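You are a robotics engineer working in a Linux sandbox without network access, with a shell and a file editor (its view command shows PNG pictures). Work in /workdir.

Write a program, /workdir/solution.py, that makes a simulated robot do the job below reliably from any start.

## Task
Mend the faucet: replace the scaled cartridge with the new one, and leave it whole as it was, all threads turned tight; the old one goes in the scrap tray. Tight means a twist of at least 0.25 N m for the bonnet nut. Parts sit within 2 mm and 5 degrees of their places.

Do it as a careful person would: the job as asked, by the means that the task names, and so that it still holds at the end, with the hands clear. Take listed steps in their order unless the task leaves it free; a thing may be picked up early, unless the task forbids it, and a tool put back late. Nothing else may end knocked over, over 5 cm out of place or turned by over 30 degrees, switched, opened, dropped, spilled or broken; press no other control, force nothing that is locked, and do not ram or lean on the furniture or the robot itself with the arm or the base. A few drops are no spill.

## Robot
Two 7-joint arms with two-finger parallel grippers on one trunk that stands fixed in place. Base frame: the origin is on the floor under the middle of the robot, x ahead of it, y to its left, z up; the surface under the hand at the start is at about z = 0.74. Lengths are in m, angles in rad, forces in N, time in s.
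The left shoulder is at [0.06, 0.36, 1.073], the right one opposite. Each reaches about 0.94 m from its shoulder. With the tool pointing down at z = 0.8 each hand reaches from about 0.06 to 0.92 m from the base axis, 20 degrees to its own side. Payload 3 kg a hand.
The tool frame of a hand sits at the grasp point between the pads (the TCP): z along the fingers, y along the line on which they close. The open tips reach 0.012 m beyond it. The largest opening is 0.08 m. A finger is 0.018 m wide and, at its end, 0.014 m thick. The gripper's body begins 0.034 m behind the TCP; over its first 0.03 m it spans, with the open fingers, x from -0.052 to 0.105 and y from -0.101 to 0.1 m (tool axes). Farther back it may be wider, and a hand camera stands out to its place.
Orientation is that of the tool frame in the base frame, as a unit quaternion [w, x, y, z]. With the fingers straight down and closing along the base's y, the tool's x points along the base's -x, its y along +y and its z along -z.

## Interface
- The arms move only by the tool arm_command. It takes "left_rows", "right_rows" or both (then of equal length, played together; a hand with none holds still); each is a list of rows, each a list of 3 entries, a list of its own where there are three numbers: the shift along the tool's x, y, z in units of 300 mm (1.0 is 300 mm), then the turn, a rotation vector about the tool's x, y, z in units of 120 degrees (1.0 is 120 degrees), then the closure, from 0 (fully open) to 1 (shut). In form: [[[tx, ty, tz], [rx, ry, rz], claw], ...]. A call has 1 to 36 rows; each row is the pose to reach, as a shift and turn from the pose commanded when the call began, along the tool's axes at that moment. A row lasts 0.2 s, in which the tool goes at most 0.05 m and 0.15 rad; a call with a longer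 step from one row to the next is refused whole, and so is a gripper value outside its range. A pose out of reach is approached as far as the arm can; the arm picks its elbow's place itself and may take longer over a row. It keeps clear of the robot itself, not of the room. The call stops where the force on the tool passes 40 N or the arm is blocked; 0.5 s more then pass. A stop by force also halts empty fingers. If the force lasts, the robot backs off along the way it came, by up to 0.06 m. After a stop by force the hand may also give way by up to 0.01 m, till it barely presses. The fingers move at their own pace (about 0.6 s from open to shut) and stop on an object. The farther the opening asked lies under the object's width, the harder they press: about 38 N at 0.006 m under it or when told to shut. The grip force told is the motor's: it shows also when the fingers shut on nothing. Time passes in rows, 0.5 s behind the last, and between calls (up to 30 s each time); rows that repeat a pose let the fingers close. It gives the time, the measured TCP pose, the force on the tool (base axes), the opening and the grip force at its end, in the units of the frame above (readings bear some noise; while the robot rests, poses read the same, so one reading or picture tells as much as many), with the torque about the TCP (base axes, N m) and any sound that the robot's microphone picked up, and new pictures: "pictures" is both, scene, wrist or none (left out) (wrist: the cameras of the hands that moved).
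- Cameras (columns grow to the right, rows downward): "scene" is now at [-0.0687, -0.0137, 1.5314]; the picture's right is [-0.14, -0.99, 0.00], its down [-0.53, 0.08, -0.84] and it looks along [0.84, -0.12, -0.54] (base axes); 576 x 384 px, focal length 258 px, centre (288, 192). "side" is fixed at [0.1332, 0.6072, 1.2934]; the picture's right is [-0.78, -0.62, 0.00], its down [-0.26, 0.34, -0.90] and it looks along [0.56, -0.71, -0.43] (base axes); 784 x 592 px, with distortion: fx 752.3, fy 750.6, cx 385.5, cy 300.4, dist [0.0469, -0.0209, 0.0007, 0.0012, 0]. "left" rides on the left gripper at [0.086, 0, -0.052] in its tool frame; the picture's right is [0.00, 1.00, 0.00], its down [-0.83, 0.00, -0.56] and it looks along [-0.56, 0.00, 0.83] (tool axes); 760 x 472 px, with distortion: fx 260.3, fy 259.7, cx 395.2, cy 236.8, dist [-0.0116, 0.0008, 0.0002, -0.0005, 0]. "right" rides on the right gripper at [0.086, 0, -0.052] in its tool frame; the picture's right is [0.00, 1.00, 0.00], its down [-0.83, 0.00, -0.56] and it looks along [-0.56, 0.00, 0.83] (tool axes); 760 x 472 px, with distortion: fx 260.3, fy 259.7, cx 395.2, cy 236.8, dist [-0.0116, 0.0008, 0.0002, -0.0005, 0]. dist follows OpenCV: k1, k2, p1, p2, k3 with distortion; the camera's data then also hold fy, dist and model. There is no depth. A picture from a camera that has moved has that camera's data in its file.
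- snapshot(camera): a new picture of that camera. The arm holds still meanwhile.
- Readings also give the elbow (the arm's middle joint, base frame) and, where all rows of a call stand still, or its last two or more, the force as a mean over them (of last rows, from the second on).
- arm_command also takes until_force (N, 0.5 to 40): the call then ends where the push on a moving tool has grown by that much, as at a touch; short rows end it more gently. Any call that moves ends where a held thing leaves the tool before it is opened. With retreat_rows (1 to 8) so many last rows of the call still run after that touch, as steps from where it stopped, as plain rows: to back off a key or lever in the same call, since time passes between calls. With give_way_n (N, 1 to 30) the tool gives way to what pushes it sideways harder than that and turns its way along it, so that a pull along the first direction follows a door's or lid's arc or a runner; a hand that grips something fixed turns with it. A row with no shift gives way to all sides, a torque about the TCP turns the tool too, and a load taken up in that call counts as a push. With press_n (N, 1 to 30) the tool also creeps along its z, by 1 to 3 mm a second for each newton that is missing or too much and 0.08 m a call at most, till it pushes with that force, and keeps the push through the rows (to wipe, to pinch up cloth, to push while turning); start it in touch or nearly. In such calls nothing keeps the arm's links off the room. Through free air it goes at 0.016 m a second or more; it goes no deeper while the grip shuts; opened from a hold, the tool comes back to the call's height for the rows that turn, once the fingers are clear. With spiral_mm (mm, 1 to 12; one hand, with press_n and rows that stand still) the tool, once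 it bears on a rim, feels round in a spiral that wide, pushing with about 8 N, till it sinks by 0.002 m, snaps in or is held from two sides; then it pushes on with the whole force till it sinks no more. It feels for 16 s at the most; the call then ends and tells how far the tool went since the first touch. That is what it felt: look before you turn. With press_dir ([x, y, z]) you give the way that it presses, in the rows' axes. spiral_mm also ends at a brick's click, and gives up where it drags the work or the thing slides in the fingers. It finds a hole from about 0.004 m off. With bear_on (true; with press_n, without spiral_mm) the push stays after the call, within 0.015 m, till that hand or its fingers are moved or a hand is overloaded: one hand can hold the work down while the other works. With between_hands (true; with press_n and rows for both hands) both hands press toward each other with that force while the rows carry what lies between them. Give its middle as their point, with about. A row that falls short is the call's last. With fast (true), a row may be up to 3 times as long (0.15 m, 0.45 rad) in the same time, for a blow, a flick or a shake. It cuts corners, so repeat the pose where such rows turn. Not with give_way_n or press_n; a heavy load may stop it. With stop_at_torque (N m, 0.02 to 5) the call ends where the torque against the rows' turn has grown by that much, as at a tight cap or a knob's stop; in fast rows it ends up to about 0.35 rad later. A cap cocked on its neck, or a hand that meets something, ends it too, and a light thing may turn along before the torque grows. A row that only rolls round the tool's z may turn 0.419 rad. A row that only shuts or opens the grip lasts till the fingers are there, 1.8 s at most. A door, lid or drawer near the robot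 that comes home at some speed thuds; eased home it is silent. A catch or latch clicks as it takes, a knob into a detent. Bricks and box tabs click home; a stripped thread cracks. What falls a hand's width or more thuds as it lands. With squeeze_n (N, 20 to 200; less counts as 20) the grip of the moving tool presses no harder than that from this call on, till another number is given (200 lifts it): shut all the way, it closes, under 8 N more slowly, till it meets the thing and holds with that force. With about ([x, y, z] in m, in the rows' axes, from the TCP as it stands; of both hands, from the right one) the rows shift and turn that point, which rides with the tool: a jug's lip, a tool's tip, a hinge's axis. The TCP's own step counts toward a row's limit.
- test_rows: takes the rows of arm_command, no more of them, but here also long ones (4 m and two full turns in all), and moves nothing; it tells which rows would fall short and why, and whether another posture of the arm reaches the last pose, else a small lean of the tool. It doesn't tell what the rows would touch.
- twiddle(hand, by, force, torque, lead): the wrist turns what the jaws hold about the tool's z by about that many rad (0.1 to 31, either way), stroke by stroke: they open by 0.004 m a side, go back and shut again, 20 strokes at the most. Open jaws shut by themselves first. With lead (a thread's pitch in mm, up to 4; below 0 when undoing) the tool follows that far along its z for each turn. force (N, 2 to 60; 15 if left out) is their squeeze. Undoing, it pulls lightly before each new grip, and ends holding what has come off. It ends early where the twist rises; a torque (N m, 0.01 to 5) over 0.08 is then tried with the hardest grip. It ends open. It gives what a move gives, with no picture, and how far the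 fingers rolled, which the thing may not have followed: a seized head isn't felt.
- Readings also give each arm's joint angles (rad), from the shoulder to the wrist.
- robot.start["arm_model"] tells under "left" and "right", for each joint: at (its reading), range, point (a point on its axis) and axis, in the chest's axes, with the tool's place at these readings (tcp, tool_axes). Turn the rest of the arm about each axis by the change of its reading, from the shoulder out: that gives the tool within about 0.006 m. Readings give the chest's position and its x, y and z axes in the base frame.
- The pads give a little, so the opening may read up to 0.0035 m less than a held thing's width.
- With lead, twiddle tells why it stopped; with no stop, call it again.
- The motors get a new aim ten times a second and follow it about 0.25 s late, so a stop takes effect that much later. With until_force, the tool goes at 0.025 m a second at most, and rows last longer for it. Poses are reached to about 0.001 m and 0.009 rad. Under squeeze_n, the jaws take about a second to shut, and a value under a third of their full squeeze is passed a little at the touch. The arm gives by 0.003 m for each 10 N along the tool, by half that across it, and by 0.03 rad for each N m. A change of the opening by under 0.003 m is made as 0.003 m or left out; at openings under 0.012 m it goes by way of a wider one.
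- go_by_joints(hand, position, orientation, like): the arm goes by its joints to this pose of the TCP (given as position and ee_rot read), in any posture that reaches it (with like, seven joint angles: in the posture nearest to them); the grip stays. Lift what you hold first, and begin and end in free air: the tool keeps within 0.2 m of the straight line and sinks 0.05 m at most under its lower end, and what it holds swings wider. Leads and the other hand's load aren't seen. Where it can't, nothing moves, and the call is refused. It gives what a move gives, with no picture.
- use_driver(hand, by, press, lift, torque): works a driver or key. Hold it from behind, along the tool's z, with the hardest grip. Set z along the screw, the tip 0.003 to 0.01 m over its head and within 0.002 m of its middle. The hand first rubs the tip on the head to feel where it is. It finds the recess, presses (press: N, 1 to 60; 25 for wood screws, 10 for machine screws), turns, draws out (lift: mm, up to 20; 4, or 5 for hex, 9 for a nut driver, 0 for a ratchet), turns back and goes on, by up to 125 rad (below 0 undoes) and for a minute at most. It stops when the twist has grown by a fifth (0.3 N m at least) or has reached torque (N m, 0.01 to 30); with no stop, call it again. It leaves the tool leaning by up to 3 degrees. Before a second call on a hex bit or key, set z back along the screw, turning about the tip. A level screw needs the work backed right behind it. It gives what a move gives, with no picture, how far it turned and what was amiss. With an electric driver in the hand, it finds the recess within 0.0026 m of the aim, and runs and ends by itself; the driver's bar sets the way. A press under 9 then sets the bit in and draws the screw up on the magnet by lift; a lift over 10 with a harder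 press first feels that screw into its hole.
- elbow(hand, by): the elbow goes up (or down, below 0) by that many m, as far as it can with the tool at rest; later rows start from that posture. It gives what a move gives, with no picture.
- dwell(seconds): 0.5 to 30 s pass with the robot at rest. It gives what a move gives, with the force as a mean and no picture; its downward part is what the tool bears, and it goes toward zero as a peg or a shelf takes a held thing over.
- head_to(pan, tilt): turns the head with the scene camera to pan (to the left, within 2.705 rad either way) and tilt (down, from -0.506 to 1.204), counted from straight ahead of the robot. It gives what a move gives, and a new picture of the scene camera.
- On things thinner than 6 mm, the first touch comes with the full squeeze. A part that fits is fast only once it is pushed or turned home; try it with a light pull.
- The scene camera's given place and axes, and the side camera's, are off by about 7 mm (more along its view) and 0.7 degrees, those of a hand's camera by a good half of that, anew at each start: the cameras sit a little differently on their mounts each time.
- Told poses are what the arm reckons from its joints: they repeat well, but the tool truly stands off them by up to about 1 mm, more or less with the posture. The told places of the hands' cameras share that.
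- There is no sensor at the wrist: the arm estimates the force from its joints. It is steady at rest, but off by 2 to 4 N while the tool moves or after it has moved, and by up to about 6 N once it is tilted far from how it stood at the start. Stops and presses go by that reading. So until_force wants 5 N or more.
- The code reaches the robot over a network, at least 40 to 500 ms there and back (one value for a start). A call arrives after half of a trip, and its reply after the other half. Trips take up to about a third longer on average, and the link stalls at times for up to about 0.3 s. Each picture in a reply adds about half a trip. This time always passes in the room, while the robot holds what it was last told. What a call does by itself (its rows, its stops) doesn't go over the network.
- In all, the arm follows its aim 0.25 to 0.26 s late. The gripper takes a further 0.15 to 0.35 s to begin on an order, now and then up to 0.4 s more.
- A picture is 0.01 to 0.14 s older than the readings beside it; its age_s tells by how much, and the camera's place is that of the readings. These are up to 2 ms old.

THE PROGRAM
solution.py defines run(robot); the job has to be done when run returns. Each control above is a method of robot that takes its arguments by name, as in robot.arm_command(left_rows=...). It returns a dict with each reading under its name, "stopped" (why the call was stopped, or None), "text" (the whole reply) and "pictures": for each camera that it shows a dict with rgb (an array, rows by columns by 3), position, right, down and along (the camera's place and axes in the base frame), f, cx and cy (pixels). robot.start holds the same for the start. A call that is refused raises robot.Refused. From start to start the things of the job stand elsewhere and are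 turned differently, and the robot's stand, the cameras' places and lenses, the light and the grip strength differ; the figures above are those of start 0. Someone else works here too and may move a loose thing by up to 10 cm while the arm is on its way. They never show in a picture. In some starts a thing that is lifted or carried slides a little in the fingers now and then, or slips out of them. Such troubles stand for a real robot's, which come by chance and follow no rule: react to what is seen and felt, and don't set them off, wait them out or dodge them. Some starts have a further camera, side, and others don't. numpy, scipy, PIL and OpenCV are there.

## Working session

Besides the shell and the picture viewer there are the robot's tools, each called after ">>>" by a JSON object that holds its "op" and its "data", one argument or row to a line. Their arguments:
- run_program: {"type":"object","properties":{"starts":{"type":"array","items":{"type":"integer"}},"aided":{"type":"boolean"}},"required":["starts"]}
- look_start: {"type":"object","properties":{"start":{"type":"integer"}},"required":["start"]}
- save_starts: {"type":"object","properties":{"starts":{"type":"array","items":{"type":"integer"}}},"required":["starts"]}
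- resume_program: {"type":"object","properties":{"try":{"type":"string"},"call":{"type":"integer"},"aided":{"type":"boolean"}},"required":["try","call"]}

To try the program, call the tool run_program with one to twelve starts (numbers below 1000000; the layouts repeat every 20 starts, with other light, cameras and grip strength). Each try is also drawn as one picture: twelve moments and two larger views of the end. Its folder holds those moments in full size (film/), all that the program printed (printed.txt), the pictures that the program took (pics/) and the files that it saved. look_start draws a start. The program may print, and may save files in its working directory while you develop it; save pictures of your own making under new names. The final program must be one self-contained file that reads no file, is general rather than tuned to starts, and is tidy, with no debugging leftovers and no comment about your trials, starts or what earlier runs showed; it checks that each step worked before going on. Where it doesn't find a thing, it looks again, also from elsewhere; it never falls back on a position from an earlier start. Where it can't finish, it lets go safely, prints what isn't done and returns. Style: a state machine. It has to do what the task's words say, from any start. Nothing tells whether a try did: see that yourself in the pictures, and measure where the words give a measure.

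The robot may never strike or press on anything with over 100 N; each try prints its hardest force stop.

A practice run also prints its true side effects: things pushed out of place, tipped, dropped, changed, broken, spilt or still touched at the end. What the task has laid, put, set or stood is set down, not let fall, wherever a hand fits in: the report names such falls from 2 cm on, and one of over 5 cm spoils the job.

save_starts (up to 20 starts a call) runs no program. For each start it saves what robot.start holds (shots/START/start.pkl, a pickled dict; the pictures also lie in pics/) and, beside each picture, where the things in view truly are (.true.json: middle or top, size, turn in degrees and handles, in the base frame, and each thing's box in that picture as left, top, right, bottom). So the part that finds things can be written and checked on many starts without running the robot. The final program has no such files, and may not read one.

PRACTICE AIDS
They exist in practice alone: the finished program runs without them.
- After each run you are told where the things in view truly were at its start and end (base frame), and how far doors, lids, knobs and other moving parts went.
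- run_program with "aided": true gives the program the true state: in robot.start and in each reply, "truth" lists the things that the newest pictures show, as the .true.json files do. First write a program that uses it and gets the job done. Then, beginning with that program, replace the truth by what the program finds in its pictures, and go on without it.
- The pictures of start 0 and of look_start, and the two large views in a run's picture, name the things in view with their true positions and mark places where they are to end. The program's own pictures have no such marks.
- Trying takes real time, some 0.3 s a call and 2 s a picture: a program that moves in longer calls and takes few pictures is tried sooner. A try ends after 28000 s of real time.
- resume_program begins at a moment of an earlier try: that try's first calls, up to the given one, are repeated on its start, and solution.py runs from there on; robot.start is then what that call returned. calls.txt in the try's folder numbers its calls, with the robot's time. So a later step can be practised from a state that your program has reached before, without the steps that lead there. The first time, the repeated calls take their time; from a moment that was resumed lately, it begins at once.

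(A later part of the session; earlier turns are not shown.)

```bash
cd /workdir && cat src/d_scene.py
```

```text
# ---------------------------------------------------------------------------------------------
# What is known of the bench
# ---------------------------------------------------------------------------------------------

TABLE_GUESS = 0.74
BENCH = ((0.25, 1.0), (-0.62, 0.62))      # the ranges of x and y in which things are looked for
SURE, LIKELY, HUNCH = 0.45, 0.38, 0.25    # how well an outline has to match
SOCKET = upright(0.085 * UP, math.pi / 2)
STEM_TOP = 0.150
BLOCK_TOP, BOARD_TOP, TRAY_FLOOR = 0.0215, 0.012, 0.004
SHOVE = 0.06
LEAST_PITCH, MOST_PITCH = -0.9, 0.6       # beyond these the hand would touch the table


def on_bench(point):
    return all(low < value < high for value, (low, high) in zip(point, BENCH))


def lean_of(grasp):
    """The angle, about the closing line, between the axis of a held part and the hand's."""
    return math.atan2(grasp.R[0, 2], -grasp.R[2, 2])


def is_endwise(grasp):
    """Whether a part is held by its two ends."""
    return abs(grasp.R[1, 2]) > 0.7


def tips_at(point, yaw, pitch):
    """The hand over a point, so that the lowest corners of its fingertips are level with it."""
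    return hand_pose(point, yaw, pitch).raised(0.012 * math.cos(pitch) + 0.009 * abs(math.sin(pitch)))


Grip = collections.namedtuple("Grip", "tool width cost")


class Part:
    """A part of the faucet.

    seat is its pose in the faucet's frame, and entry how far above that it first meets the faucet.
    top and waist are the (height, width) in mm at which it is gripped when it stands and when it
    does not.  sides is from how many sides it can be gripped standing, and leans are the turns
    about y and x with which it may come to rest.
    """
    sides, leans = 24, [(tilt, 0) for tilt in np.linspace(0, math.pi, 7)]

    def __init__(self, name, model, seat, entry, top, waist):
        self.name, self.model, self.seat, self.entry = name, model, seat, entry
        self.top, self.waist = np.multiply(top, MM), np.multiply(waist, MM)
        self.seated, self.pose = True, None

    @property
    def stands(self):
        return self.pose.tilt < 0.3

    def middle(self, pose):
        return pose.to_world(self.model.middle)

    def lowest(self, pose):
        return pose.to_world(self.model.skin)[:, 2].min()

    def footing(self, pose):
        """The point under the part's middle at the height of its lowest point."""
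        return np.array([*self.middle(pose)[:2], self.lowest(pose)])

    def settled(self, pose):
        """The pose into which the part tips when it is let go: standing, lying or upturned."""
        tipped = pose.turned(wrap(pose.tilt, math.pi / 2) * unit(np.cross(pose.R[:, 2], UP)), self.middle(pose))
        return tipped.raised(self.lowest(pose) - self.lowest(tipped))

    def rests(self, spot):
        """For each way in which the part may stand or lie, its poses on a spot."""
        for a, b in self.leans:
            pose = Pose(R=turn(a * Y) @ turn(b * X))
            pose = pose.shifted(-self.footing(pose))
            yield [upright(spot, yaw) @ pose for yaw in round_about(1 if self.sides > 4 and a % math.pi == 0 else 24)]

    def holds(self):
        """Where the part can be gripped as it now is: (height on its axis, width, hand yaws, cost)."""
        if self.stands:
            return [(*self.top, self.pose.yaw + round_about(self.sides), 0)]
        yaws = bearing(self.pose.R[:, 2]) + round_about(self.sides if self.pose.tilt > 2.8 else 2)
        return [(self.waist[0] if self.pose.tilt < 2.2 else 0.012, self.waist[1], yaws, 0)]

    def grips(self, table):
        """The grips that hold the part where it is, with the closing line level."""
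        for height, width, yaws, cost in self.holds():
            point = self.pose.to_world(height * UP)
            point[2] = max(point[2], table + (0.013 if self.stands else 0.018))
            for yaw, pitch in itertools.product(yaws, np.arange(LEAST_PITCH, MOST_PITCH + 0.01, 0.15)):
                yield Grip(tips_at(point - 0.012 * UP, yaw, pitch), width, cost)

    def squared(self, grasp):
        """A pose in the tool frame, put right as shut fingers do it: centred and square to the closing line."""
        axis = grasp.R[:, 2]
        axes = turn(np.cross(axis, unit(axis * (Y if is_endwise(grasp) else X + UP)))) @ grasp.R
        if self.sides == 4 and np.linalg.norm(grasp.p) > 0.048:
            axes = axes @ turn(wrap(bearing(axes[1]), math.pi / 2) * UP)
        return Pose(self.middle(grasp) * (X + UP) - axes @ self.model.middle, axes)

    def placings(self, grasp, spot, tilt, slack):
        """Tool poses at which the held part rests on a spot with its axis at that tilt, give or take the slack."""
        wanted = wrap(tilt - (math.pi / 2 if is_endwise(grasp) else lean_of(grasp)))
        pitch = np.clip(wanted, LEAST_PITCH, MOST_PITCH)
        tools = [hand_pose(spot, yaw, pitch) for yaw in round_about(12)] if abs(wanted - pitch) < slack else []
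        return [tool.shifted(spot - self.footing(tool @ grasp)) for tool in tools]


class Cartridge(Part):
    sides, leans = 4, [(tilt, 0) for tilt in (0, 0.6, 1.15, math.pi / 2, 2.0)]

    def holds(self):
        """One that lies can also be gripped nearer to its foot, or by its ends."""
        if self.stands:
            return super().holds()
        (height, width), length = self.waist, self.model.high[2]
        yaws = bearing(self.pose.R[:, 2]) + round_about(2)
        ends = [(length / 2, length, yaws + math.pi / 2, 1)] if abs(self.pose.R[2, 2]) < 0.2 else []
        stem = [(self.top[0] - 0.004, self.top[1], yaws, 1)]
        return [(share * height, width, yaws, (1 - share) / 2) for share in (1, 0.65, 0.25)] + ends + stem


class Handle(Part):
    sides, leans = 2, [(0, 0), (-0.2, 0), (-0.06, math.pi), (-0.4, math.pi), (0.2, math.pi / 2), (0.2, -math.pi / 2)]

    def holds(self):
        """One that has fallen over is gripped by its rim, in line with the lever, to be turned about that."""
        if self.pose.tilt < 0.6:
            skews = (0,) if self.seated else (0, -0.4, 0.4, -0.75, 0.75)
            return [(*self.top, self.pose.yaw + skew + round_about(2), 2 * abs(skew)) for skew in skews]
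        across = self.pose.yaw + math.pi / 2 if self.pose.tilt > 2.6 else bearing(self.pose.R[:, 2])
        return [(*self.waist, across + round_about(2), 0)]

    def placings(self, grasp, spot, tilt, slack):
        """Gripped by its rim it is stood on its edge, or just over that, and tips onto its base by itself."""
        if tilt or abs(grasp.R[1, 0]) < 0.85:
            return super().placings(grasp, spot, tilt, slack)
        tools = super().placings(grasp, spot, math.copysign(0.3, lean_of(grasp)), slack)
        return [tool.raised(max(0, spot[2] + 0.015 - tool.p[2])) for tool in tools]


class Scene:
    """Where the faucet, its parts and the things around it are."""

    def __init__(self):
        self.old = Cartridge("scaled cartridge", OLD, SOCKET, 0.022, (61.5, 9), (27, 35))
        self.new = Cartridge("new cartridge", NEW, SOCKET, 0.022, (61.5, 9), (27, 35))
        self.nut = Part("bonnet nut", NUT, upright(0.096 * UP), 0.012, (24.5, 48), (19, 48))
        self.dome = Part("trim dome", DOME, upright(0.092 * UP), 0.030, (28.5, 55), (24, 55))
        self.handle = Handle("handle", HANDLE, upright(0.135 * UP), 0.015, (14.5, 42), (1, 42))
        self.parts = [self.old, self.new, self.nut, self.dome, self.handle]
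        self.new.seated = False
        self.faucet = self.tray = self.board = self.leaflet = None

    @property
    def table(self):
        return TABLE_GUESS if self.faucet is None else self.faucet.p[2]

    def seat(self, part):
        return self.faucet @ part.seat

    def assembly(self):
        """The faucet with the parts that now sit on it."""
        model = BODY
        for part in self.parts:
            if part.seated:
                model = model.plus(part.model, part.seat)
        return model

    def things(self, *but):
        """All that is known to stand on the table, as (model, pose)."""
        known = [(BODY, self.faucet), (SPOUT_END, self.faucet), (TRAY, self.tray), (BOARD, self.board),
                 (LEAFLET, self.leaflet)] + [(part.model, part.pose) for part in self.parts if part not in but]
        return [(model, pose) for model, pose in known if pose is not None]

    @contextlib.contextmanager
    def supposing(self, part, elsewhere):
        """The scene as it will be once a part is elsewhere, or picked up if that is None."""
        pose, part.pose = part.pose, elsewhere
        try:
            yield
        finally:
            part.pose = pose

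    def occupied(self, points, margin, *but):
        return np.any([model.holds(pose.to_local(points), margin) for model, pose in self.things(*but)], axis=0)

    def is_free(self, points, margin, floor=0.0):
        return points[:, 2].min() > self.table + floor - 2 * MM and not self.occupied(points, margin).any()

    def on_faucet(self, part, pose=None):
        return np.linalg.norm(self.faucet.to_local(part.middle(pose or part.pose))[:2]) < 0.03

    def is_apart(self, part, pose):
        return not self.occupied(pose.to_world(part.model.skin), 0.015, part).any()

    def is_possible(self, part, pose):
        """Whether a part at a pose would be on the faucet, or else mostly outside the table and all things."""
        skin = pose.to_world(part.model.skin)
        buried = self.occupied(skin, -2 * MM, part) | (skin[:, 2] < self.table - 0.006)
        return self.on_faucet(part, pose) or buried.mean() < 0.35

    def in_tray(self, part):
        x, y, z = self.tray.to_local(part.middle(part.pose))
        return abs(x) < 0.05 and abs(y) < 0.07 and z < 0.045

    def room(self, points, height, *but):
        """How far each point is, over the ground, from the nearest thing that is at least that high."""
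        walls = np.vstack([pose.to_world(model.skin) for model, pose in self.things(*but)])
        return cKDTree(walls[walls[:, 2] > self.table + height, :2]).query(points[..., :2])[0]

    def free_spots(self, view):
        """Places of bare table, the handiest and roomiest first."""
        handiest = self.faucet.p - 0.15 * X
        spots = handiest + lattice((140, 400, 0), (20, 20, 1))
        spots = spots[(spots[:, 0] > 0.42) & (self.room(spots, 0.003) > 0.055)]
        costs = np.linalg.norm(spots - handiest, axis=1) + 6 * np.maximum(0.085 - self.room(spots, 0.018), 0)
        chosen, patch = [], lattice((45, 45, 0), (9, 9, 1))
        for spot in spots[costs.argsort()]:
            apart = all(np.linalg.norm(spot - other) > 0.06 for other in chosen)
            if apart and (view.share_of("table", spot + patch) or 0) > 0.7:
                chosen.append(spot)
        return chosen[:8]

    def shoves(self, part):
        """Lines along which fingertips can push a part toward more room, as (start, way), the best first."""
        skin, middle = part.pose.to_world(part.model.skin), part.middle(part.pose)
        angles = round_about(16)
        ends = middle + SHOVE * np.array([heading(angle) for angle in angles])
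        for angle in angles[np.argsort(0.02 * np.cos(angles) - self.room(ends, 0.02, part))]:
            if any(self.occupied(skin + share * SHOVE * heading(angle), -MM, part).mean() > 0.02 for share in (0.3, 1)):
                continue
            for lane, height in itertools.product((0, 0.015, -0.015, 0.03, -0.03, 0.06, -0.06), (0.006, 0.024)):
                line = upright([*middle[:2], self.table + height], angle) @ Pose(lane * Y)
                x, y, z = line.to_local(skin).T
                ahead = x[(np.abs(y) < 0.008) & (z > 0.004)]
                if len(ahead):
                    yield line.to_world((ahead.min() - 0.018) * X), heading(angle)

    def set_faucet(self, pose):
        """A slight lean of the fitted model is the camera's; what counts is the axis at the top."""
        top = 0.125 * UP
        self.faucet = upright(pose.to_world(top) - top, pose.yaw)
        for part in self.parts:
            if part.seated:
                part.pose = self.seat(part)

    def track_faucet(self, view):
        """Bring the faucet's pose up to date from a view; False if it isn't seen near its last place."""
        model = self.assembly()
        view = view.among((p.model, p.pose) for p in self.parts if not p.seated and p.pose is not None)
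        is_close = np.linalg.norm(view.camera.pose.p - self.faucet.p) < 0.33
        freedom = dict(shift=(3, 3, 2 if is_close else 0.05), twist=(0.3, 0.3, 3))
        near = fit(model, self.faucet, [view], **freedom)
        guesses = [self.faucet.rolled(angle) for angle in np.arange(-4, 5) * 0.05]
        wide = seek(model, guesses, view, lattice((24, 24, 0), (1.5, 1.5, 1)), keep=2, **freedom)
        match, pose = max((view.match(model, near), near), wide, key=lambda entry: entry[0])
        if match >= SURE:
            self.set_faucet(pose)
        return match >= SURE

    def find_faucet(self, view):
        """Look for the faucet wherever something shines."""
        model, spots = self.assembly(), []
        for middle, _ in view.blobs("shine", self.table + 0.09, 1e-5, 4e-3):
            if on_bench(middle) and all(np.linalg.norm(middle - spot) > 0.04 for spot in spots):
                spots.append(middle)
        column = Model(*BODY.solids[1:3], *[Placed(p.model.solids[0], p.seat) for p in self.parts if p.seated])
        shifts = lattice((60, 60, 0), (2, 2, 1))
        rough = []
        for spot in spots:
            guess = upright([spot[0], spot[1], self.table])
            scores = view.sweep(column, guess, shifts)
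            rough.append((scores.max(), guess.p + shifts[scores.argmax()]))
        found = [seek(model, [upright(p, yaw) for yaw in round_about(48)], view, lattice((6, 6, 0), (2, 2, 1)),
                      keep=2, shift=(4, 4, 2), twist=(0.3, 0.3, 5))
                 for _, p in sorted(rough, key=lambda entry: -entry[0])[:4]]
        match, pose = max(found, key=lambda entry: entry[0], default=(0, None))
        if match >= SURE:
            self.set_faucet(pose)
        return match >= SURE

    def find_flat(self, view, model, colour, z):
        """The pose of the tray or the board, from its patch of colour."""
        size = model.high[:2] - model.low[:2]
        for _, rim in view.blobs(colour, self.table + z, 0.6 * size.prod(), 1.7 * size.prod(), gap=7):
            centre, sides, angle = cv2.minAreaRect(np.float32(rim[:, :2]))
            if on_bench(centre) and (np.abs(np.sort(sides) - size) < 0.045).all():
                yaw = math.radians(angle + (90 if sides[0] > sides[1] else 0))
                guesses = [upright([*centre, self.table], yaw + a) for a in (-0.08, 0, 0.08)]
                match, pose = seek(model, guesses, view.among([(BODY, self.faucet)]), lattice((24, 24, 0), (2, 2, 1)),
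                                   keep=2, shift=(6, 6, 0.3), twist=(0.1, 0.1, 4))
                return pose if match > 0.3 else guesses[1]
        return None

    def find_leaflet(self, view):
        """The leaflet leans back from the line where its white meets the table."""
        bright = cv2.morphologyEx(view.mask("white") & view.mask("shine"), cv2.MORPH_OPEN, np.ones((3, 3), np.uint8))
        x, y = np.meshgrid(np.arange(0.55, 1.15, 0.004), np.arange(-0.75, 0.55, 0.01))
        floor = np.stack([x, y, 0 * x + self.table], -1)
        pixels = view.camera.project(floor)
        seen = view.among(self.things()[:2]).shows(floor.reshape(-1, 3)).reshape(x.shape)
        white, green = (sample(np.float32(mask), pixels) * seen for mask in (bright, view.mask("table") & ~bright))
        edge = (green[:, :-6] + green[:, 1:-5] > 1.5) & (white[:, 4:-2] < 0.5) & (white[:, 5:-1] + white[:, 6:] > 1.2)
        foot, best = floor[:, 4:-2][edge], ([], 0.0)
        for yaw in np.arange(-0.7, 0.7, 0.02):
            depth = foot @ heading(yaw)
            for line in np.abs(depth - depth[:, None]) < 0.004:
                if line.sum() > len(best[0]):
                    best = np.flatnonzero(line), yaw
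        if len(best[0]) < 15:
            return None
        guess = upright(np.median(foot[best[0]], axis=0), best[1])
        return seek(LEAFLET, [guess], view, lattice((6, 150, 0), (3, 2, 1)) @ guess.R.T,
                    shift=(5, 10, 0.3), twist=(0.1, 0.1, 2))[1]

    def survey(self, view):
        """Note the things that only stand by, as far as the view shows them."""
        self.tray = self.find_flat(view, TRAY, "red", 0.025) or self.tray
        self.board = self.find_flat(view, BOARD, "wood", BOARD_TOP) or self.board
        self.leaflet = self.find_leaflet(view) or self.leaflet

    def shows_tray(self, view):
        """Whether the tray is still in its place: red within its rim and not around it."""
        view = view.among(self.things()[:2] + [(p.model, p.pose) for p in self.parts if p.pose is not None])
        grid = lattice((90, 110, 0), (5, 5, 1))
        beyond = (np.abs(grid[:, :2]) - TRAY.high[:2]).max(1)
        within = view.share_of("red", self.tray.to_world(grid[beyond < -0.01] + 0.02 * UP))
        around = view.among([(TRAY, self.tray)]).share_of("red", self.tray.to_world(grid[beyond > 0.012]))
        return (within or 0) > 0.7 and (around or 0) < 0.15

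    def rating(self, part, view, pose):
        """How well a part at a pose explains the view, by outline and colour."""
        return view.match(part.model, pose) * min(1.0, 0.3 + view.colour_match(part.model, pose))

    def best_roll(self, part, views, pose, count):
        """Turn a cartridge about its axis till its rib and square stem fit the views."""
        barrel, keys = Model(*part.model.solids[:2]), Model(*part.model.solids[2:])

        def evidence(rolled):
            total = 0.0
            for view in views:
                behind = view.among([(barrel, rolled)])
                total += (behind.support(keys, rolled) - 0.3).sum()
                total -= 20 * (behind.share_of("blue", rolled.to_world(keys.skins[1] * [1, 0.6, 1])) or 0.0)
            return total
        return max((pose.rolled(angle) for angle in round_about(count)), key=evidence)

    def clearance(self, part, pose):
        """How high a part is over what lies under its lowest points: block, board, tray or table."""
        skin = pose.to_world(part.model.skin)
        lowest = skin[:, 2].min()
        sole = skin[skin[:, 2] < lowest + 2 * MM] * (X + Y)
        levels = (level for level in self.table + np.array([BLOCK_TOP, BOARD_TOP, TRAY_FLOOR])
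                  if self.occupied(sole + (level - MM) * UP, 0, *self.parts).mean() > 0.4)
        return lowest - next(levels, self.table)

    def grounded(self, part, pose, views):
        """Pictures tell depth poorly, so a part that seems to be sunk into the ground is set on it."""
        depth = -self.clearance(part, pose)
        if depth < 0.003:
            return pose
        return seek(part.model, [pose.raised(depth)], views[-1], lattice((12, 12, 0), (1, 1, 1)),
                    shift=(2, 2, 0.3), twist=(1, 1, 2))[1]

    def refine(self, part, pose, views):
        """Fit a loose part near a pose to the views, of which the last is the closest: (rating, pose)."""
        views = [view.among(self.things(part)) for view in views]
        freedom = dict(shift=(4, 4, 4), twist=(4, 4, 8))
        pose = seek(part.model, [pose], views[-1], lattice((15, 15, 9), (1, 1, 3)), **freedom)[1]
        if isinstance(part, Handle):
            rolled = [pose.rolled(angle) for angle in round_about(48)]
            rolled = [other for other in rolled if part.lowest(other) > min(part.lowest(pose), self.table) - 0.006]
            other = seek(part.model, rolled, views[-1], lattice((2, 2, 0), (1, 1, 1)), keep=4, **freedom)[1]
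            pose = max(pose, other, key=lambda one: sum((view.support(part.model, one) - 0.3).sum() for view in views))
        pose = fit(part.model, pose, views, reach=4, **freedom)
        if isinstance(part, Cartridge):
            pose = fit(part.model, self.best_roll(part, views, pose, 36), views, reach=3, **freedom)
        pose = self.grounded(part, pose, views)
        rating = self.rating(part, views[-1], pose)
        return rating, upright(part.middle(pose) - part.model.middle, pose.yaw) if pose.tilt < 0.06 else pose

    def track(self, part, views):
        """Bring a part's pose up to date; False if the last view doesn't show it about there."""
        if part.seated:
            return self.track_faucet(views[-1])
        rating, pose = self.refine(part, part.pose, views)
        if rating >= LIKELY:
            part.pose = pose
        return rating >= LIKELY

    def track_held(self, part, view, tool, grasp):
        """How a part now sits in the fingers; as before, unless the view shows otherwise."""
        guess, axes = tool @ grasp, tool.R
        freedom = dict(shift=(2, 0.5, 3), twist=(0.5, 4, 5), axes=axes)
        near = fit(part.model, guess, [view], **freedom)
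        guesses = [guess.turned(angle * axes[:, 1], tool.p) for angle in np.arange(-5, 6) * 0.12]
        wide = seek(part.model, guesses, view, lattice((12, 0, 18), (1, 1, 1)) @ axes.T, **freedom)
        doubt = 0.02 + 0.15 * np.linalg.norm(wide[1].R[:, 2] - guess.R[:, 2])
        match, pose = wide if wide[0] > view.match(part.model, near) + doubt else (view.match(part.model, near), near)
        if isinstance(part, Cartridge) and not self.occupied(pose.to_world(part.model.skin), 0.004).any():
            pose = self.best_roll(part, [view], pose, 4)
        return part.squared(tool.inverse() @ pose) if match >= LIKELY else grasp

    def perched(self, part, view):
        """Poses that a part may have on top of the faucet."""
        seat, rise, poses = self.seat(part), (STEM_TOP - part.seat.p[2]) / 2, []
        rolls = round_about(24 if part is self.handle else 1)
        for tilt, sides in ((0, 1), (0.25, 6), (0.55, 12))[:2 if part is self.handle else 3]:
            guesses = [seat.rolled(roll).turned(tilt * heading(angle), part.middle(seat)).raised(rise)
                       for angle in round_about(sides) for roll in rolls]
            shifts = lattice((4 + 16 * tilt, 4 + 16 * tilt, rise / MM + 2), (2, 2, 2))
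            poses.append(seek(part.model, guesses, view, shifts, shift=(4, 4, 4), twist=(5, 5, 10))[1])
        return [pose for pose in poses if pose.p[2] > seat.p[2] - 0.006]

    def strewn(self, part, view, spot, rise):
        """Poses that a part may have near a spot, on the table or up to rise mm above it."""
        poses = [seek(part.model, rests, view, lattice((30, 30, rise / 2), (2, 2, 9)), keep=2,
                      shift=(6, 6, 1 + rise / 3), twist=(5, 5, 10))[1]
                 for rests in part.rests([spot[0], spot[1], self.table + rise / 2 * MM])]
        return [pose for pose in poses
                if view.shows(pose.to_world(part.model.skin)).mean() > 0.4 and self.is_possible(part, pose)]

    def likeliest(self, part, view, poses, count):
        rated = sorted(((self.rating(part, view, pose), pose) for pose in poses), key=lambda entry: -entry[0])
        return [pose for rating, pose in rated[:count] if rating > HUNCH]

    def is_on_table(self, view, point):
        """Whether what shows around a point, apart from the known things, is the table's top."""
        ring = np.array([[*(point + 0.065 * heading(angle))[:2], self.table] for angle in round_about(48)])
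        share = view.share_of("table", ring)
        return share is None or share > 0.45

    def candidates(self, part, view):
        """Where a view from high up may show a lost part, the likeliest places first."""
        view = view.among(self.things(part))
        x, y = np.meshgrid(np.arange(*BENCH[0], 0.003), np.arange(*BENCH[1], 0.003))
        spots = view.clutter(np.stack([x, y, 0 * x + self.table + 0.02], -1))
        places = [self.perched(part, view)] + [self.strewn(part, view, spot, 6) for spot in spots
                                               if self.is_on_table(view, spot)]
        found = [pose for poses in places for pose in self.likeliest(part, view, poses, 1)]
        return sorted(found, key=lambda pose: np.linalg.norm(pose.p - self.faucet.p) - self.rating(part, view, pose))

    def identify(self, part, guess, views):
        """The pose of a part that close views show near a guess; None if they don't."""
        guesses, middle = [guess], part.middle(guess)
        for view in (view.among(self.things(part)) for view in views):
            is_high = middle[2] > self.table + 0.07
            poses = self.perched(part, view) if is_high else self.strewn(part, view, middle, 18)
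            guesses += self.likeliest(part, view, poses, 3)
        fitted = [self.refine(part, pose, views)[1] for pose in guesses]
        ratings = [min(self.rating(part, view.among(self.things(part)), pose) for view in views)
                   * self.is_possible(part, pose) for pose in fitted]
        return fitted[np.argmax(ratings)] if max(ratings) >= LIKELY else None
```

```bash
cd /workdir && cat chk.sh lg.sh build.sh dv/tilts.py; cat dv/spy.py ex/dev.py ex/drop.py; ./lg.sh 043_start95 'PRESS_HANDLE' 60 all
```

```text
#!/bin/bash
# chk.sh NNN : short digest of the logs of a run
for d in /workdir/runs/$1_start*; do echo "--- $(basename $d)"; grep -E "^##|wrench|Traceback|Error|thud|crack" $d/log.txt | cut -c1-170; 
awk '/^==/{printf "%s@%d ", substr($2,1,9), $4}' $d/log.txt; echo; grep -E "  gap" $d/log.txt | awk '{printf "%s ", $2}'; echo; done
#!/bin/bash
# lg.sh run 'from-regex' nlines [all] : condensed log; plain moves left out unless 4th arg
f=runs/$1/log.txt
awk "/$2/{f=1} f" $f | { [ -n "$4" ] && cat || grep -vE "^   c[0-9]+ t[0-9]+ . n[0-9]+ (\{'until_force': 12\})? p.*Tz [-0-9.]+ +$"; } | grep -vE "^  survey|plan .* None" | sed -E "s/np.float64//; s/ F\[[^]]*\] Tz [-0-9.]+//; s/stopped in row/ST/; s/\((right|left) hand\)//; s/bonnet |trim |scaled //" | awk '/^   c[0-9]+ pic/{p=$3; next} {if(p!=""){printf "#%s",p; p=""} print}' | cut -c1-150 | head -$3
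#!/bin/bash
# no args: final build.  With args: + dv/spy.py + ex/dev.py + the other given files
cd /workdir
if [ $# -eq 0 ]; then cat src/*.py > solution.py; else
  L="ex/dev.py"; for f in "$@"; do [ $f != ex/dev.py ] && L="$L $f"; done
  cat src/*.py dv/spy.py $L > solution.py; fi
python -c "import ast;ast.parse(open('solution.py').read())" && wc -l solution.py
import pickle,glob,re,sys
for r in sorted(glob.glob(sys.argv[1])):
    fs=sorted(glob.glob(r+'/*_press_handle.pkl')); 
    if not fs or not glob.glob(r+'/*_inspect.pkl'): continue
    T=pickle.load(open(fs[-1],'rb'))['truth']; L=open(r+'/log.txt').read().split('== PRESS_HANDLE')[-1]
    pr=re.findall(r"\{'press_n': (\d+)[^}]*\} p\[([^\]]*)\].*F\[([^\]]*)\] Tz \S+ (snap)?",L)
    g=re.findall(r'grip (\S+)',open(r+'/log.txt').read()); held=re.findall(r'held handle m \S+ (\[.*?\]) lean (\S+).*ERR (\[.*?\])',L)
    print(r[5:],'tilt',[T.get(k,{}).get('tilt') for k in ('faucet handle','trim dome','new cartridge')],'grip',g[-1:],held[-1:],[(a,c,d) for a,b,c,d in pr][-2:])


import builtins, pickle, time as _time
np.set_printoptions(precision=4, suppress=True, linewidth=200)
_LOG = open('log.txt', 'w')
def log(*a):
    builtins.print(*a, file=_LOG, flush=True)
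class Spy:
    """dev only: logs calls and keeps pictures with the truth"""
    def __init__(s, robot):
        s._r = robot; s.start = robot.start; s.Refused = robot.Refused; s.n = 0; s.grip = 0; s.calls = 0; s.last = dict(robot.start); s.tag = ''; s.truth = {}; s.extra = lambda: {}
        s.note(robot.start)
    def note(s, r):
        T = r.get('truth') or []
        s.now = {t['name']: t for t in T if 'centre' in t}; s.truth.update(s.now)
    def __getattr__(s, name):
        def f(**k):
            if s.calls > 1100 or _time.process_time() > 900: raise RuntimeError('DEV GUARD')
            r = getattr(s._r, name)(**k); s.calls += 1
            if name == 'snapshot':
                s.n += 1; s.note(r); pic = r['pictures'][k['camera']]
                pickle.dump(dict(pic={a: b for a, b in pic.items() if a != 'rgb'}, jpg=cv2.imencode('.png', pic['rgb'][:, :, ::-1])[1], state={a: b for a, b in s.last.items() if a not in ('pictures', 'text', 'truth', 'arm_model')}, truth=s.now, hand=k['camera'], **s.extra()), open(f'{s.n:03d}_{s.tag}.pkl', 'wb'))
                log(f'   c{s.calls} pic {s.n} {k["camera"]}', sorted(r) if s.n == 1 else '')
            elif 'right_position' in r:
                s.last = r; s.grip = max(s.grip, r['right_finger_force']); h = 'left' if 'left_rows' in k or k.get('hand') == 'left' else 'right'
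                o = {a: b for a, b in k.items() if not a.endswith('_rows') and a != 'press_dir'}
                log(f'   c{s.calls} t{r["t"]:.0f} {h[0]} n{len(k.get(h + "_rows", []))} {o or ""} p{r[h + "_position"]} j567 {r[h + "_joint angles"][4:]} w {r[h + "_width"]} F{r[h + "_wrist_force"]} Tz {r[h + "_wrist_torque"][2]}', r.get('heard') or '', (r['stopped'] or '')[:75])
            return r
        return f
def arm_drops(job, spy, chance, seed, parts=None, most=9):
    """dev only: emulate slip-outs by opening the fingers in mid-carry"""
    rng = np.random.default_rng(seed); real = spy._r; st = dict(part=None, left=None, n=0)
    class Dropper:
        start = real.start; Refused = real.Refused
        def __getattr__(s, name): return getattr(real, name)
        def arm_command(s, **k):
            key = 'left_rows' if 'left_rows' in k else 'right_rows'; hand = getattr(job, key[:-5]); rows = k[key]
            if hand.held is not st['part']:
                if hand.held or not (job.left.held or job.right.held):
                    st['part'] = hand.held; st['left'] = None
                    if hand.held and st['n'] < most and (parts is None or hand.held.name.split()[-1] in parts) and rng.random() < chance(hand.held): st['left'] = rng.uniform(0, 0.22)
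            if hand.held and st['left'] is not None and 'press_n' not in k:
                way = np.linalg.norm(np.diff([[0, 0, 0]] + [r[0] for r in rows], axis=0), axis=1).cumsum() * 0.3
                if way[-1] > st['left']:
                    i = int(np.searchsorted(way, st['left'])); st['left'] = None; st['n'] += 1
                    c = max(0, 1 - (hand.width + 0.014) / 0.08)
                    new = [[r[0], r[1], c if j >= i else r[2]] for j, r in enumerate(rows[:i + 4])]; new += [new[-1]] * (2 if len(new) < 34 else 0)
                    real.arm_command(**{key: new}); r = real.arm_command(**{key: [[[0, 0, 0], [0, 0, 0], 1.0]] * 2})
                    r['stopped'] = 'EMULATED: the held thing left the tool'; log('## EMULATED DROP', hand.held.name, r[key[:-5] + '_position']); return r
                st['left'] -= way[-1]
            return real.arm_command(**k)
    spy._r = Dropper()
def _truepose(t):
    c=np.array(t['centre']); a=math.radians(t['yaw']); n=t['name']; c[2]=t['foot_top_z'][0]
    if 'handle' in n: a+=math.pi; c-=0.026*heading(a)
    if 'old faucet' in n: a+=math.pi; c-=0.0495*heading(a)
    if 'cartridge' in n: a-=math.pi/2; c-=0.0013*heading(a)
    return upright(c,a)
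_TN={'handle':'faucet handle'}
_f=lambda v,k=1000:'['+' '.join(f'{x*k:.1f}' for x in v)+']'
def _err(spy,name,pose,model=None):
    t=spy.now.get(_TN.get(name,name))
    if t is None or pose is None: return ''
    if t['tilt']>8 and model: return f'ERR mid {_f(pose.to_world(model.middle)-t["centre"])} tilt {math.degrees(pose.tilt):.0f} true {t["tilt"]}'
    P=_truepose(t); return f'ERR {_f(pose.p-P.p)} yaw {math.degrees(wrap(pose.yaw-P.yaw)):.1f} tilt {math.degrees(pose.tilt):.1f} true {t["tilt"]}'
def _hook(cls,name,after=None,before=None):
    f=getattr(cls,name)
    def g(*a,**k):
        if before: before(*a,**k)
        t0=_time.process_time(); r=f(*a,**k)
        if after: after(r,_time.process_time()-t0,*a,**k)
        return r
    setattr(cls,name,g)
def print(*a):
    log('##',*a); builtins.print(*[str(x).replace('Trying to ','').replace('the ','')[:170] for x in a])
def dev_run(robot,setup=None):
    spy=Spy(robot); job=Repair(spy); S=job.scene
    P=lambda p:None if p is None else f'{_f(p.p)} yaw {math.degrees(p.yaw):.0f} tilt {math.degrees(p.tilt):.0f}'
    H=lambda p:None if p is None else f'{_f(p.p)} yaw {math.degrees(hand_yaw(p)):.0f} tilt {math.degrees(hand_tilt(p)):.0f}'
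    pk=lambda p:None if p is None else (p.p,p.R)
    spy.extra=lambda:dict(mount={h.name:pk(h.mount) for h in (job.left,job.right)},told={h.name:pk(mean_pose(h.told_mounts)) if h.told_mounts else None for h in (job.left,job.right)},held={h.name:h.held and (h.held.name,pk(h.grasp)) for h in (job.left,job.right)},scene=dict({k:pk(getattr(S,k)) for k in ('faucet','tray','board','leaflet')},parts={p.name:(p.seated,pk(p.pose)) for p in S.parts}))
    for st,f in list(job.actions.items()):
        def g(st=st,f=f):
            log('==',st.name,'t',spy.last['t']); spy.tag=st.name.lower(); return f()
        job.actions[st]=g
    last={}
    _hook(View,'match',lambda r,t,*a:last.update(m=max(r,last.get('m',0))))
    clear=lambda *a,**k:last.clear()
    _hook(Scene,'track_faucet',lambda r,t,s,v:log('  faucet',r,f'm {last.get("m",0):.2f}',P(s.faucet),_err(spy,'old faucet',s.faucet)),clear)
    _hook(Scene,'find_faucet',lambda r,t,s,v:log('  FIND faucet',r,P(s.faucet),_err(spy,'old faucet',s.faucet),f'{t:.1f}s'))
    _hook(Scene,'survey',lambda r,t,s,v:log('  survey tray',P(s.tray),'board',P(s.board),'leaflet',P(s.leaflet)))
    _hook(Scene,'shows_tray',lambda r,t,s,v:log('  shows_tray',r))
    _hook(Scene,'refine',lambda r,t,s,part,*a:log('  refine',part.name,f'r {r[0]:.2f}',P(r[1]),_err(spy,part.name,r[1],part.model)))
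    _hook(Scene,'track_held',lambda r,t,s,part,v,tool,g:log('  held',part.name,f'm {last.get("m",0):.2f}',r and f'{_f(r.p)} lean {math.degrees(lean_of(r)):.1f} shift {_f(r.p-g.p)} rot {math.degrees(np.linalg.norm(turn_vector(r.R@g.R.T))):.0f}',r and _err(spy,part.name,tool@r,part.model)),clear)
    _hook(Scene,'candidates',lambda r,t,s,part,*a:log('  candidates',part.name,[P(p) for p in r[:4]],f'{t:.1f}s'))
    depth=[0]
    _hook(Mechanic,'plan',before=lambda *a,**k:depth.append(0),after=lambda r,t,s,h,part,pl,**k:(depth.pop() or len(depth)>1) or log('  plan',h.name,part.name,r and (H(r[0].tool),round(r[1],3)),f'{t:.1f}s'))
    _hook(Scene,'identify',lambda r,t,s,part,g,v:log('  examine',part.name,P(r),r and _err(spy,part.name,r,part.model),f'{t:.1f}s'))
    _hook(Mechanic,'calibrate',lambda r,t,s,h:log('  mount',h.name,_f(h.mount.p),len(h.told_mounts)))
    _hook(Mechanic,'gap',lambda r,t,s,h:log(f'  gap {r*1000:.1f}'))
    _hook(Hand,'unwind',before=lambda h:abs(h.joints[4])>h.posture(h.pose).roll+0.7 and log('## unwind',h.joints))
    _hook(Mechanic,'wrench',lambda r,t,s,h,n:log(f'  wrench {r:.2f} grip',spy.grip))
    _hook(Mechanic,'shove',lambda r,t,s,p:log(f'## shove {p.name} {r} {t:.0f}s'))
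    if setup: setup(job,spy)
    try: job.run()
    except Exception:
        import traceback; log(traceback.format_exc()); builtins.print(traceback.format_exc()[-700:])
    builtins.print(f'[t {spy.last["t"]:.0f} calls {spy.calls} pics {spy.n} cpu {_time.process_time():.0f}]')
def run(robot): dev_run(robot)
def run(robot):
    def setup(job, spy):
        seed = int(1e6 * robot.start['pictures']['right']['rgb'].mean()) % 2**31
        arm_drops(job, spy, lambda p: 0.35, seed, most=3)
    dev_run(robot, setup)
== PRESS_HANDLE t 672.0
  plan right handle ('[579.9 -51.6 753.5] yaw 90 tilt 0', (0.066)) 0.1s
   c392 t674 r n1  p[0.7309, -0.0501, 0.918] j567 [-0.047, 1.045, -0.323] w 0.0796  
   c393 t676 r n7  p[0.58, -0.0517, 0.9185] j567 [-0.119, 0.777, -0.951] w 0.0796  
   c394 t681 r n23 {'until_force': 12} p[0.5802, -0.0516, 0.8034] j567 [-0.202, 0.576, -0.89] w 0.0796  
#82  refine handle r 0.73 [580.3 -51.9 739.3] yaw 90 tilt 0 ERR [-0.2 0.1 -0.7] yaw -1.4 tilt 0.0 true 0
  plan right handle ('[580.3 -51.9 753.8] yaw 90 tilt 0', (0.066)) 0.1s
   c396 t683 r n2  p[0.5802, -0.0516, 0.8036] j567 [-0.202, 0.576, -0.89] w 0.0657  
   c397 t684 r n3 {'until_force': 12} p[0.5804, -0.052, 0.7885] j567 [-0.206, 0.545, -0.892] w 0.0657  
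   c398 t686 r n7 {'until_force': 12} p[0.5799, -0.0519, 0.7548] j567 [-0.23, 0.501, -0.871] w 0.0657  
#83  refine handle r 0.66 [580.0 -52.4 740.0] yaw 89 tilt 0 ERR [-0.5 -0.4 0.0] yaw -1.6 tilt 0.0 true 0
   c400 t687 r n1 {'until_force': 12} p[0.5794, -0.0515, 0.7548] j567 [-0.227, 0.492, -0.887] w 0.0657  
   c401 t689 r n2  p[0.5796, -0.0524, 0.7549] j567 [-0.229, 0.49, -0.887] w 0.042  
   c402 t691 r n6 {'until_force': 12} p[0.5798, -0.0526, 0.7793] j567 [-0.216, 0.529, -0.894] w 0.042  
#84  held handle m 0.68 [-1.7 0.0 14.9] lean -0.9 shift [-1.7 0.0 0.1] rot 3 ERR [-0.0 0.5 0.4] yaw 1.5 tilt 0.6 true 1
   c404 t692 r n4  p[0.5787, -0.0519, 0.8987] j567 [-0.148, 0.744, -0.934] w 0.042  
   c405 t694 r n5  p[0.7313, -0.0516, 0.923] j567 [-0.152, 1.045, -1.019] w 0.042  
#85  held handle m 0.68 [-1.9 0.0 15.1] lean -0.6 shift [-0.3 0.0 0.1] rot 4 ERR [0.4 0.9 -0.1] yaw -1.7 tilt 0.4 true 1
  faucet True m 0.69 [731.8 -49.5 739.3] yaw 90 tilt 0 ERR [-0.2 -0.0 -0.7] yaw -0.1 tilt 0.0 true 0
   c407 t696 r n1  p[0.7315, -0.0508, 0.9173] j567 [-0.168, 1.04, -1.073] w 0.042  
   c408 t697 r n3 {'until_force': 6} p[0.7313, -0.0519, 0.911] j567 [-0.169, 1.03, -1.073] w 0.042  
#86  held handle m 0.68 [-1.9 0.0 15.0] lean -0.7 shift [0.1 -0.0 -0.1] rot 0 ERR [-0.7 0.6 0.1] yaw -2.3 tilt 0.3 true 0
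  faucet True m 0.69 [731.5 -49.7 739.3] yaw 90 tilt 0 ERR [-0.5 -0.2 -0.7] yaw -0.2 tilt 0.0 true 0
  gap 21.7
   c410 t698 r n1  p[0.7317, -0.0519, 0.9094] j567 [-0.169, 1.028, -1.072] w 0.042  
   c411 t701 r n12 {'until_force': 6} p[0.7319, -0.0503, 0.8907] j567 [-0.175, 0.997, -1.068] w 0.042  ST 11 : the force on the tool changed by as muc
#87  held handle m 0.70 [-2.0 0.0 15.0] lean -0.3 shift [-0.1 0.0 0.0] rot 4 ERR [-0.2 1.3 -0.2] yaw 1.4 tilt 0.4 true 0
  faucet True m 0.72 [731.5 -49.6 739.2] yaw 90 tilt 0 ERR [-0.5 -0.1 -0.8] yaw -0.2 tilt 0.0 true 0
  gap 1.6
   c413 t705 r n10 {'press_n': 20} p[0.7323, -0.0501, 0.8904] j567 [-0.175, 0.991, -1.07] w 0.042  
   c414 t707 r n10 {'press_n': 30} p[0.7316, -0.0502, 0.8893] j567 [-0.175, 0.988, -1.066] w 0.042 snap 
   c415 t709 r n2  p[0.7316, -0.0501, 0.8893] j567 [-0.176, 0.984, -1.066] w 0.066 pop 
   c416 t711 r n3  p[0.7318, -0.0519, 0.8965] j567 [-0.171, 1.007, -1.072] w 0.066  
   c417 t712 r n2  p[0.7311, -0.0506, 0.9142] j567 [-0.169, 1.025, -1.068] w 0.066  
   c418 t712 r n2  p[0.7312, -0.0507, 0.9392] j567 [-0.164, 1.07, -1.072] w 0.066  
   c419 t714 r n2  p[0.7312, -0.0507, 0.9392] j567 [-0.164, 1.07, -1.072] w 0.08  
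#88  faucet True m 0.69 [731.5 -49.8 739.2] yaw 90 tilt 0 ERR [-0.5 -0.3 -0.8] yaw -0.0 tilt 0.0 true 0
  refine handle r 0.67 [731.3 -49.7 873.1] yaw 88 tilt 6 ERR [-0.3 -0.7 4.1] yaw -0.9 tilt 6.0 true 5
== INSPECT t 713.7
   c421 t718 r n13  p[0.4997, -0.1501, 1.0702] j567 [0.031, 1.045, 0.421] w 0.08  
#89  faucet True m 0.62 [729.7 -50.6 739.2] yaw 91 tilt 0 ERR [-2.3 -1.1 -0.8] yaw 0.7 tilt 0.0 true 0
   c423 t722 r n13  p[0.4599, -0.6004, 1.0819] j567 [-0.133, 1.084, -0.436] w 0.08  
   c424 t726 l n13  p[0.4998, 0.1506, 1.0702] j567 [0.159, 1.058, 0.323] w 0.08  
#90  shows_tray True
#91  refine cartridge r 0.55 [778.8 248.7 734.6] yaw -97 tilt 0 ERR [7.5 2.7 -9.4] yaw 83.1 tilt 0.0 true 0
#92  shows_tray True
   c428 t731 l n13  p[0.4601, 0.5992, 1.0798] j567 [0.012, 1.068, -0.548] w 0.08  
## The faucet is mended.
```

```bash
cd /workdir && for r in runs/03[4-9]_start* runs/04*_start*; do [ -f $r/log.txt ] || continue; awk -v r=$(basename $r) '/^== PRESS_HANDLE/{f=1} /^== INSPECT/{f=0} f&&/press_n/{l=$0; n=1; s=s" | "$0} f&&n&&!/press_n/&&/^   c/&&!/pic/{s=s" >> "$0; n=0} END{print r, s}' $r/log.txt | sed -E "s/c[0-9]+ t[0-9]+ r n[0-9]+//g; s/j567 \[[^]]*\]//g; s/\{'press_n': //g; s/ +/ /g; s/p\[0\.[0-9]+, -?0\.[0-9]+, /z/g; s/w 0.04[0-9]*//g; s/Tz [-0-9.]+//g" | cut -c1-220; done | grep '|'
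```

```text
034_start3 | 20} z0.8916]  F[-5.5, -2.2, 18.4]  | 30} z0.8908]  F[-8.4, -1.1, 26.4]  snap >> z0.8908] w 0.066 F[0.5, 0.6, 1.7]  
036_start18 | 20} z0.8902]  F[-5.1, -1.3, 20.7]  | 30} z0.89]  F[-7.9, -2.8, 28.0]  | 30} z0.8893]  F[-8.2, -2.7, 29.8]  snap >> z0.8892] w 0.066 F[1.8, 0.1, 2.4]  
036_start23 | 10, 'spiral_mm': 3} z0.8913]  F[-1.7, 0.0, 2.3]  stopped in row 10 (right hand): it sank and bears again, or is held from tw | 20} z0.891]  F[-7.6, -4.2, 19.7]  | 30} z0.8899]  F[-14.9, -9.8, 29.5]  snap >>
037_start60 | 20} z0.8897]  F[-5.9, -0.1, 18.8]  | 30} z0.8888]  F[-11.6, -1.7, 30.4]  snap >> z0.8888] w 0.066 F[1.4, -0.4, 2.6]  
037_start61 | 10, 'spiral_mm': 3} z0.8913]  F[0.9, -0.3, 1.4]  stopped in row 10 (right hand): it sank and bears again, or is held from tw | 20} z0.8911]  F[-5.6, -4.4, 19.3]  | 30} z0.89]  F[-9.8, -4.7, 30.0]  snap >> z
037_start62 | 20} z0.8894]  F[-5.2, -1.6, 18.2]  | 30} z0.8884]  F[-10.6, -2.9, 27.4]  snap >> z0.8883] w 0.066 F[-1.0, 0.3, 0.9]  
037_start64 | 10, 'spiral_mm': 3} z0.8916]  F[-0.9, -3.8, 2.3]  stopped in row 10 (right hand): it sank and bears again, or is held from tw | 20} z0.8913]  F[-8.9, -8.8, 20.0]  | 30} z0.8903]  F[-14.4, -10.9, 28.7]  snap
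037_start66 | 20} z0.891]  F[-6.7, -3.0, 18.8]  | 30} z0.8899]  F[-8.2, -2.7, 27.2]  snap >> z0.8898] w 0.066 F[-0.3, -2.3, 0.4]  
037_start67 | 10, 'spiral_mm': 3} z0.892]  F[-1.5, 0.7, 1.7]  stopped in row 10 (right hand): it sank and bears again, or is held from tw | 20} z0.8917]  F[-7.3, -4.0, 18.9]  | 30} z0.8905]  F[-10.3, -5.4, 27.5]  snap >>
037_start68 | 20} z0.889]  F[-7.0, -4.8, 18.2]  | 30} z0.8881]  F[-12.4, -7.5, 29.1]  snap >> z0.8881] w 0.0659 F[0.4, -0.4, 2.2]  
037_start69 | 20} z0.8907]  F[-9.3, -2.4, 18.8]  | 30} z0.8894]  F[-13.1, -5.9, 29.3]  snap >> z0.8894] w 0.0659 F[-1.3, 0.9, 0.2]  
037_start70 | 20} z0.8903]  F[-4.8, -0.3, 20.4]  | 30} z0.8895]  F[-10.4, -1.7, 30.0]  snap >> z0.8895] w 0.0659 F[-0.5, -1.5, 0.7]  
038_start71 | 20} z0.8901]  F[-2.3, 1.7, 18.3]  | 30} z0.8891]  F[-7.0, -1.4, 28.9]  snap >> z0.8891] w 0.0659 F[1.4, -0.2, 2.3]  
038_start73 | 20} z0.8907]  F[-5.3, -2.9, 18.2]  | 30} z0.8896]  F[-8.9, -4.7, 28.6]  snap >> z0.8896] w 0.066 F[0.3, -1.6, 1.1]  
038_start75 | 20} z0.8914]  F[-3.4, -0.7, 18.8]  | 30} z0.8905]  F[-7.6, -1.6, 28.7]  snap >> z0.8905] w 0.066 F[0.7, 0.0, -0.5]  
038_start76 | 10, 'spiral_mm': 3} z0.8914]  F[-1.1, -2.3, 3.4]  stopped in row 10 (right hand): it sank and bears again, or is held from tw | 20} z0.8912]  F[-5.2, -6.2, 18.8]  | 30} z0.8902]  F[-12.7, -12.5, 29.2]  snap
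038_start77 | 10, 'spiral_mm': 3} z0.9024]  F[-1.1, 0.5, 2.8]  stopped in row 10 (right hand): it sank and bears again, or is held from tw | 8} z0.9025]  F[-0.7, 0.1, 5.4]  | 10, 'spiral_mm': 3} z0.9024]  F[-0.6, 0.6, 1.
039_start72 | 20} z0.8911]  F[-5.4, -0.9, 18.7]  | 30} z0.8901]  F[-9.8, -2.0, 30.4]  snap >> z0.8901] w 0.0661 F[1.1, 0.3, 0.9]  
040_start80 | 10, 'spiral_mm': 3} z0.8923]  F[0.5, 0.0, -1.5]  stopped in row 10 (right hand): it sank and bears again, or is held from tw | 20} z0.8909]  F[-2.9, -0.1, 21.3]  snap >> z0.8909] w 0.0659 F[1.6, 1.1, 0.3]  
040_start82 | 10, 'spiral_mm': 3} z0.8907]  F[2.6, 0.1, 0.0]  stopped in row 10 (right hand): it sank and bears again, or is held from tw | 20} z0.8902]  F[-3.3, -3.0, 19.1]  | 30} z0.889]  F[-6.2, -4.8, 29.0]  snap >> z
040_start83 | 20} z0.8908]  F[-2.6, -1.3, 19.2]  | 30} z0.89]  F[-6.3, -3.0, 27.8]  snap >> z0.89] w 0.0659 F[0.0, -0.3, 1.7]  
040_start84 | 20} z0.8893]  F[-5.5, -0.2, 18.6]  snap >> z0.8893] w 0.0661 F[0.3, 0.7, -0.2]  
040_start86 | 20} z0.8905]  F[-7.9, -0.3, 19.8]  | 30} z0.8896]  F[-10.7, -1.4, 29.6]  snap >> z0.8896] w 0.0659 F[0.1, 0.3, 1.3]  
040_start87 | 10, 'spiral_mm': 3} z0.8915]  F[-3.2, -2.7, 2.1]  stopped in row 10 (right hand): it sank and bears again, or is held from tw | 20} z0.8914]  F[-9.9, -6.0, 19.1]  | 30} z0.8904]  F[-14.3, -8.7, 30.4]  snap 
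040_start88 | 20} z0.8908]  F[-5.8, -2.8, 20.2]  | 30} z0.89]  F[-7.3, -4.0, 28.0]  snap >> z0.89] w 0.0659 F[0.7, -0.8, 1.5]  pop 
042_start85 | 20} z0.89]  F[-2.8, 0.6, 17.2]  snap >> z0.89] w 0.0659 F[-2.5, 0.0, 1.7]  
043_start92 | 20} z0.8903]  F[-3.9, 0.1, 19.6]  | 30} z0.8892]  F[-2.1, -0.1, 26.1]  snap >> z0.8891] w 0.0661 F[-1.7, 2.3, 1.2]  
043_start93 | 20} z0.8903]  F[-6.3, -0.6, 18.5]  | 30} z0.8892]  F[-8.8, -6.3, 28.8]  snap >> z0.8892] w 0.066 F[0.9, -0.8, 0.8]  
043_start95 | 20} z0.8904]  F[-2.9, -0.1, 18.5]  | 30} z0.8893]  F[-9.3, -2.2, 27.7]  snap >> z0.8893] w 0.066 F[1.3, 0.3, 1.1]  pop 
043_start96 | 20} z0.8906]  F[-6.4, -1.0, 19.6]  | 30} z0.8894]  F[-9.0, -4.9, 29.1]  snap >> z0.8894] w 0.0661 F[-0.1, -0.3, 4.7]  
043_start97 | 20} z0.8909]  F[-6.3, 0.8, 19.3]  | 30} z0.8898]  F[-7.6, -2.1, 28.5]  snap >> z0.8898] w 0.066 F[-1.6, 1.4, 3.6]  
043_start98 | 20} z0.8908]  F[-5.5, -1.1, 18.2]  | 30} z0.8896]  F[-7.7, -3.1, 28.9]  snap >> z0.8895] w 0.0659 F[-0.2, -0.2, 1.2]  
043_start99 | 10, 'spiral_mm': 3} z0.89]  F[-1.1, 1.6, 1.6]  stopped in row 10 (right hand): it sank and bears again, or is held from tw | 20} z0.8898]  F[-7.8, -2.4, 19.4]  | 30} z0.889]  F[-15.5, -5.8, 29.6]  snap >> z
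```

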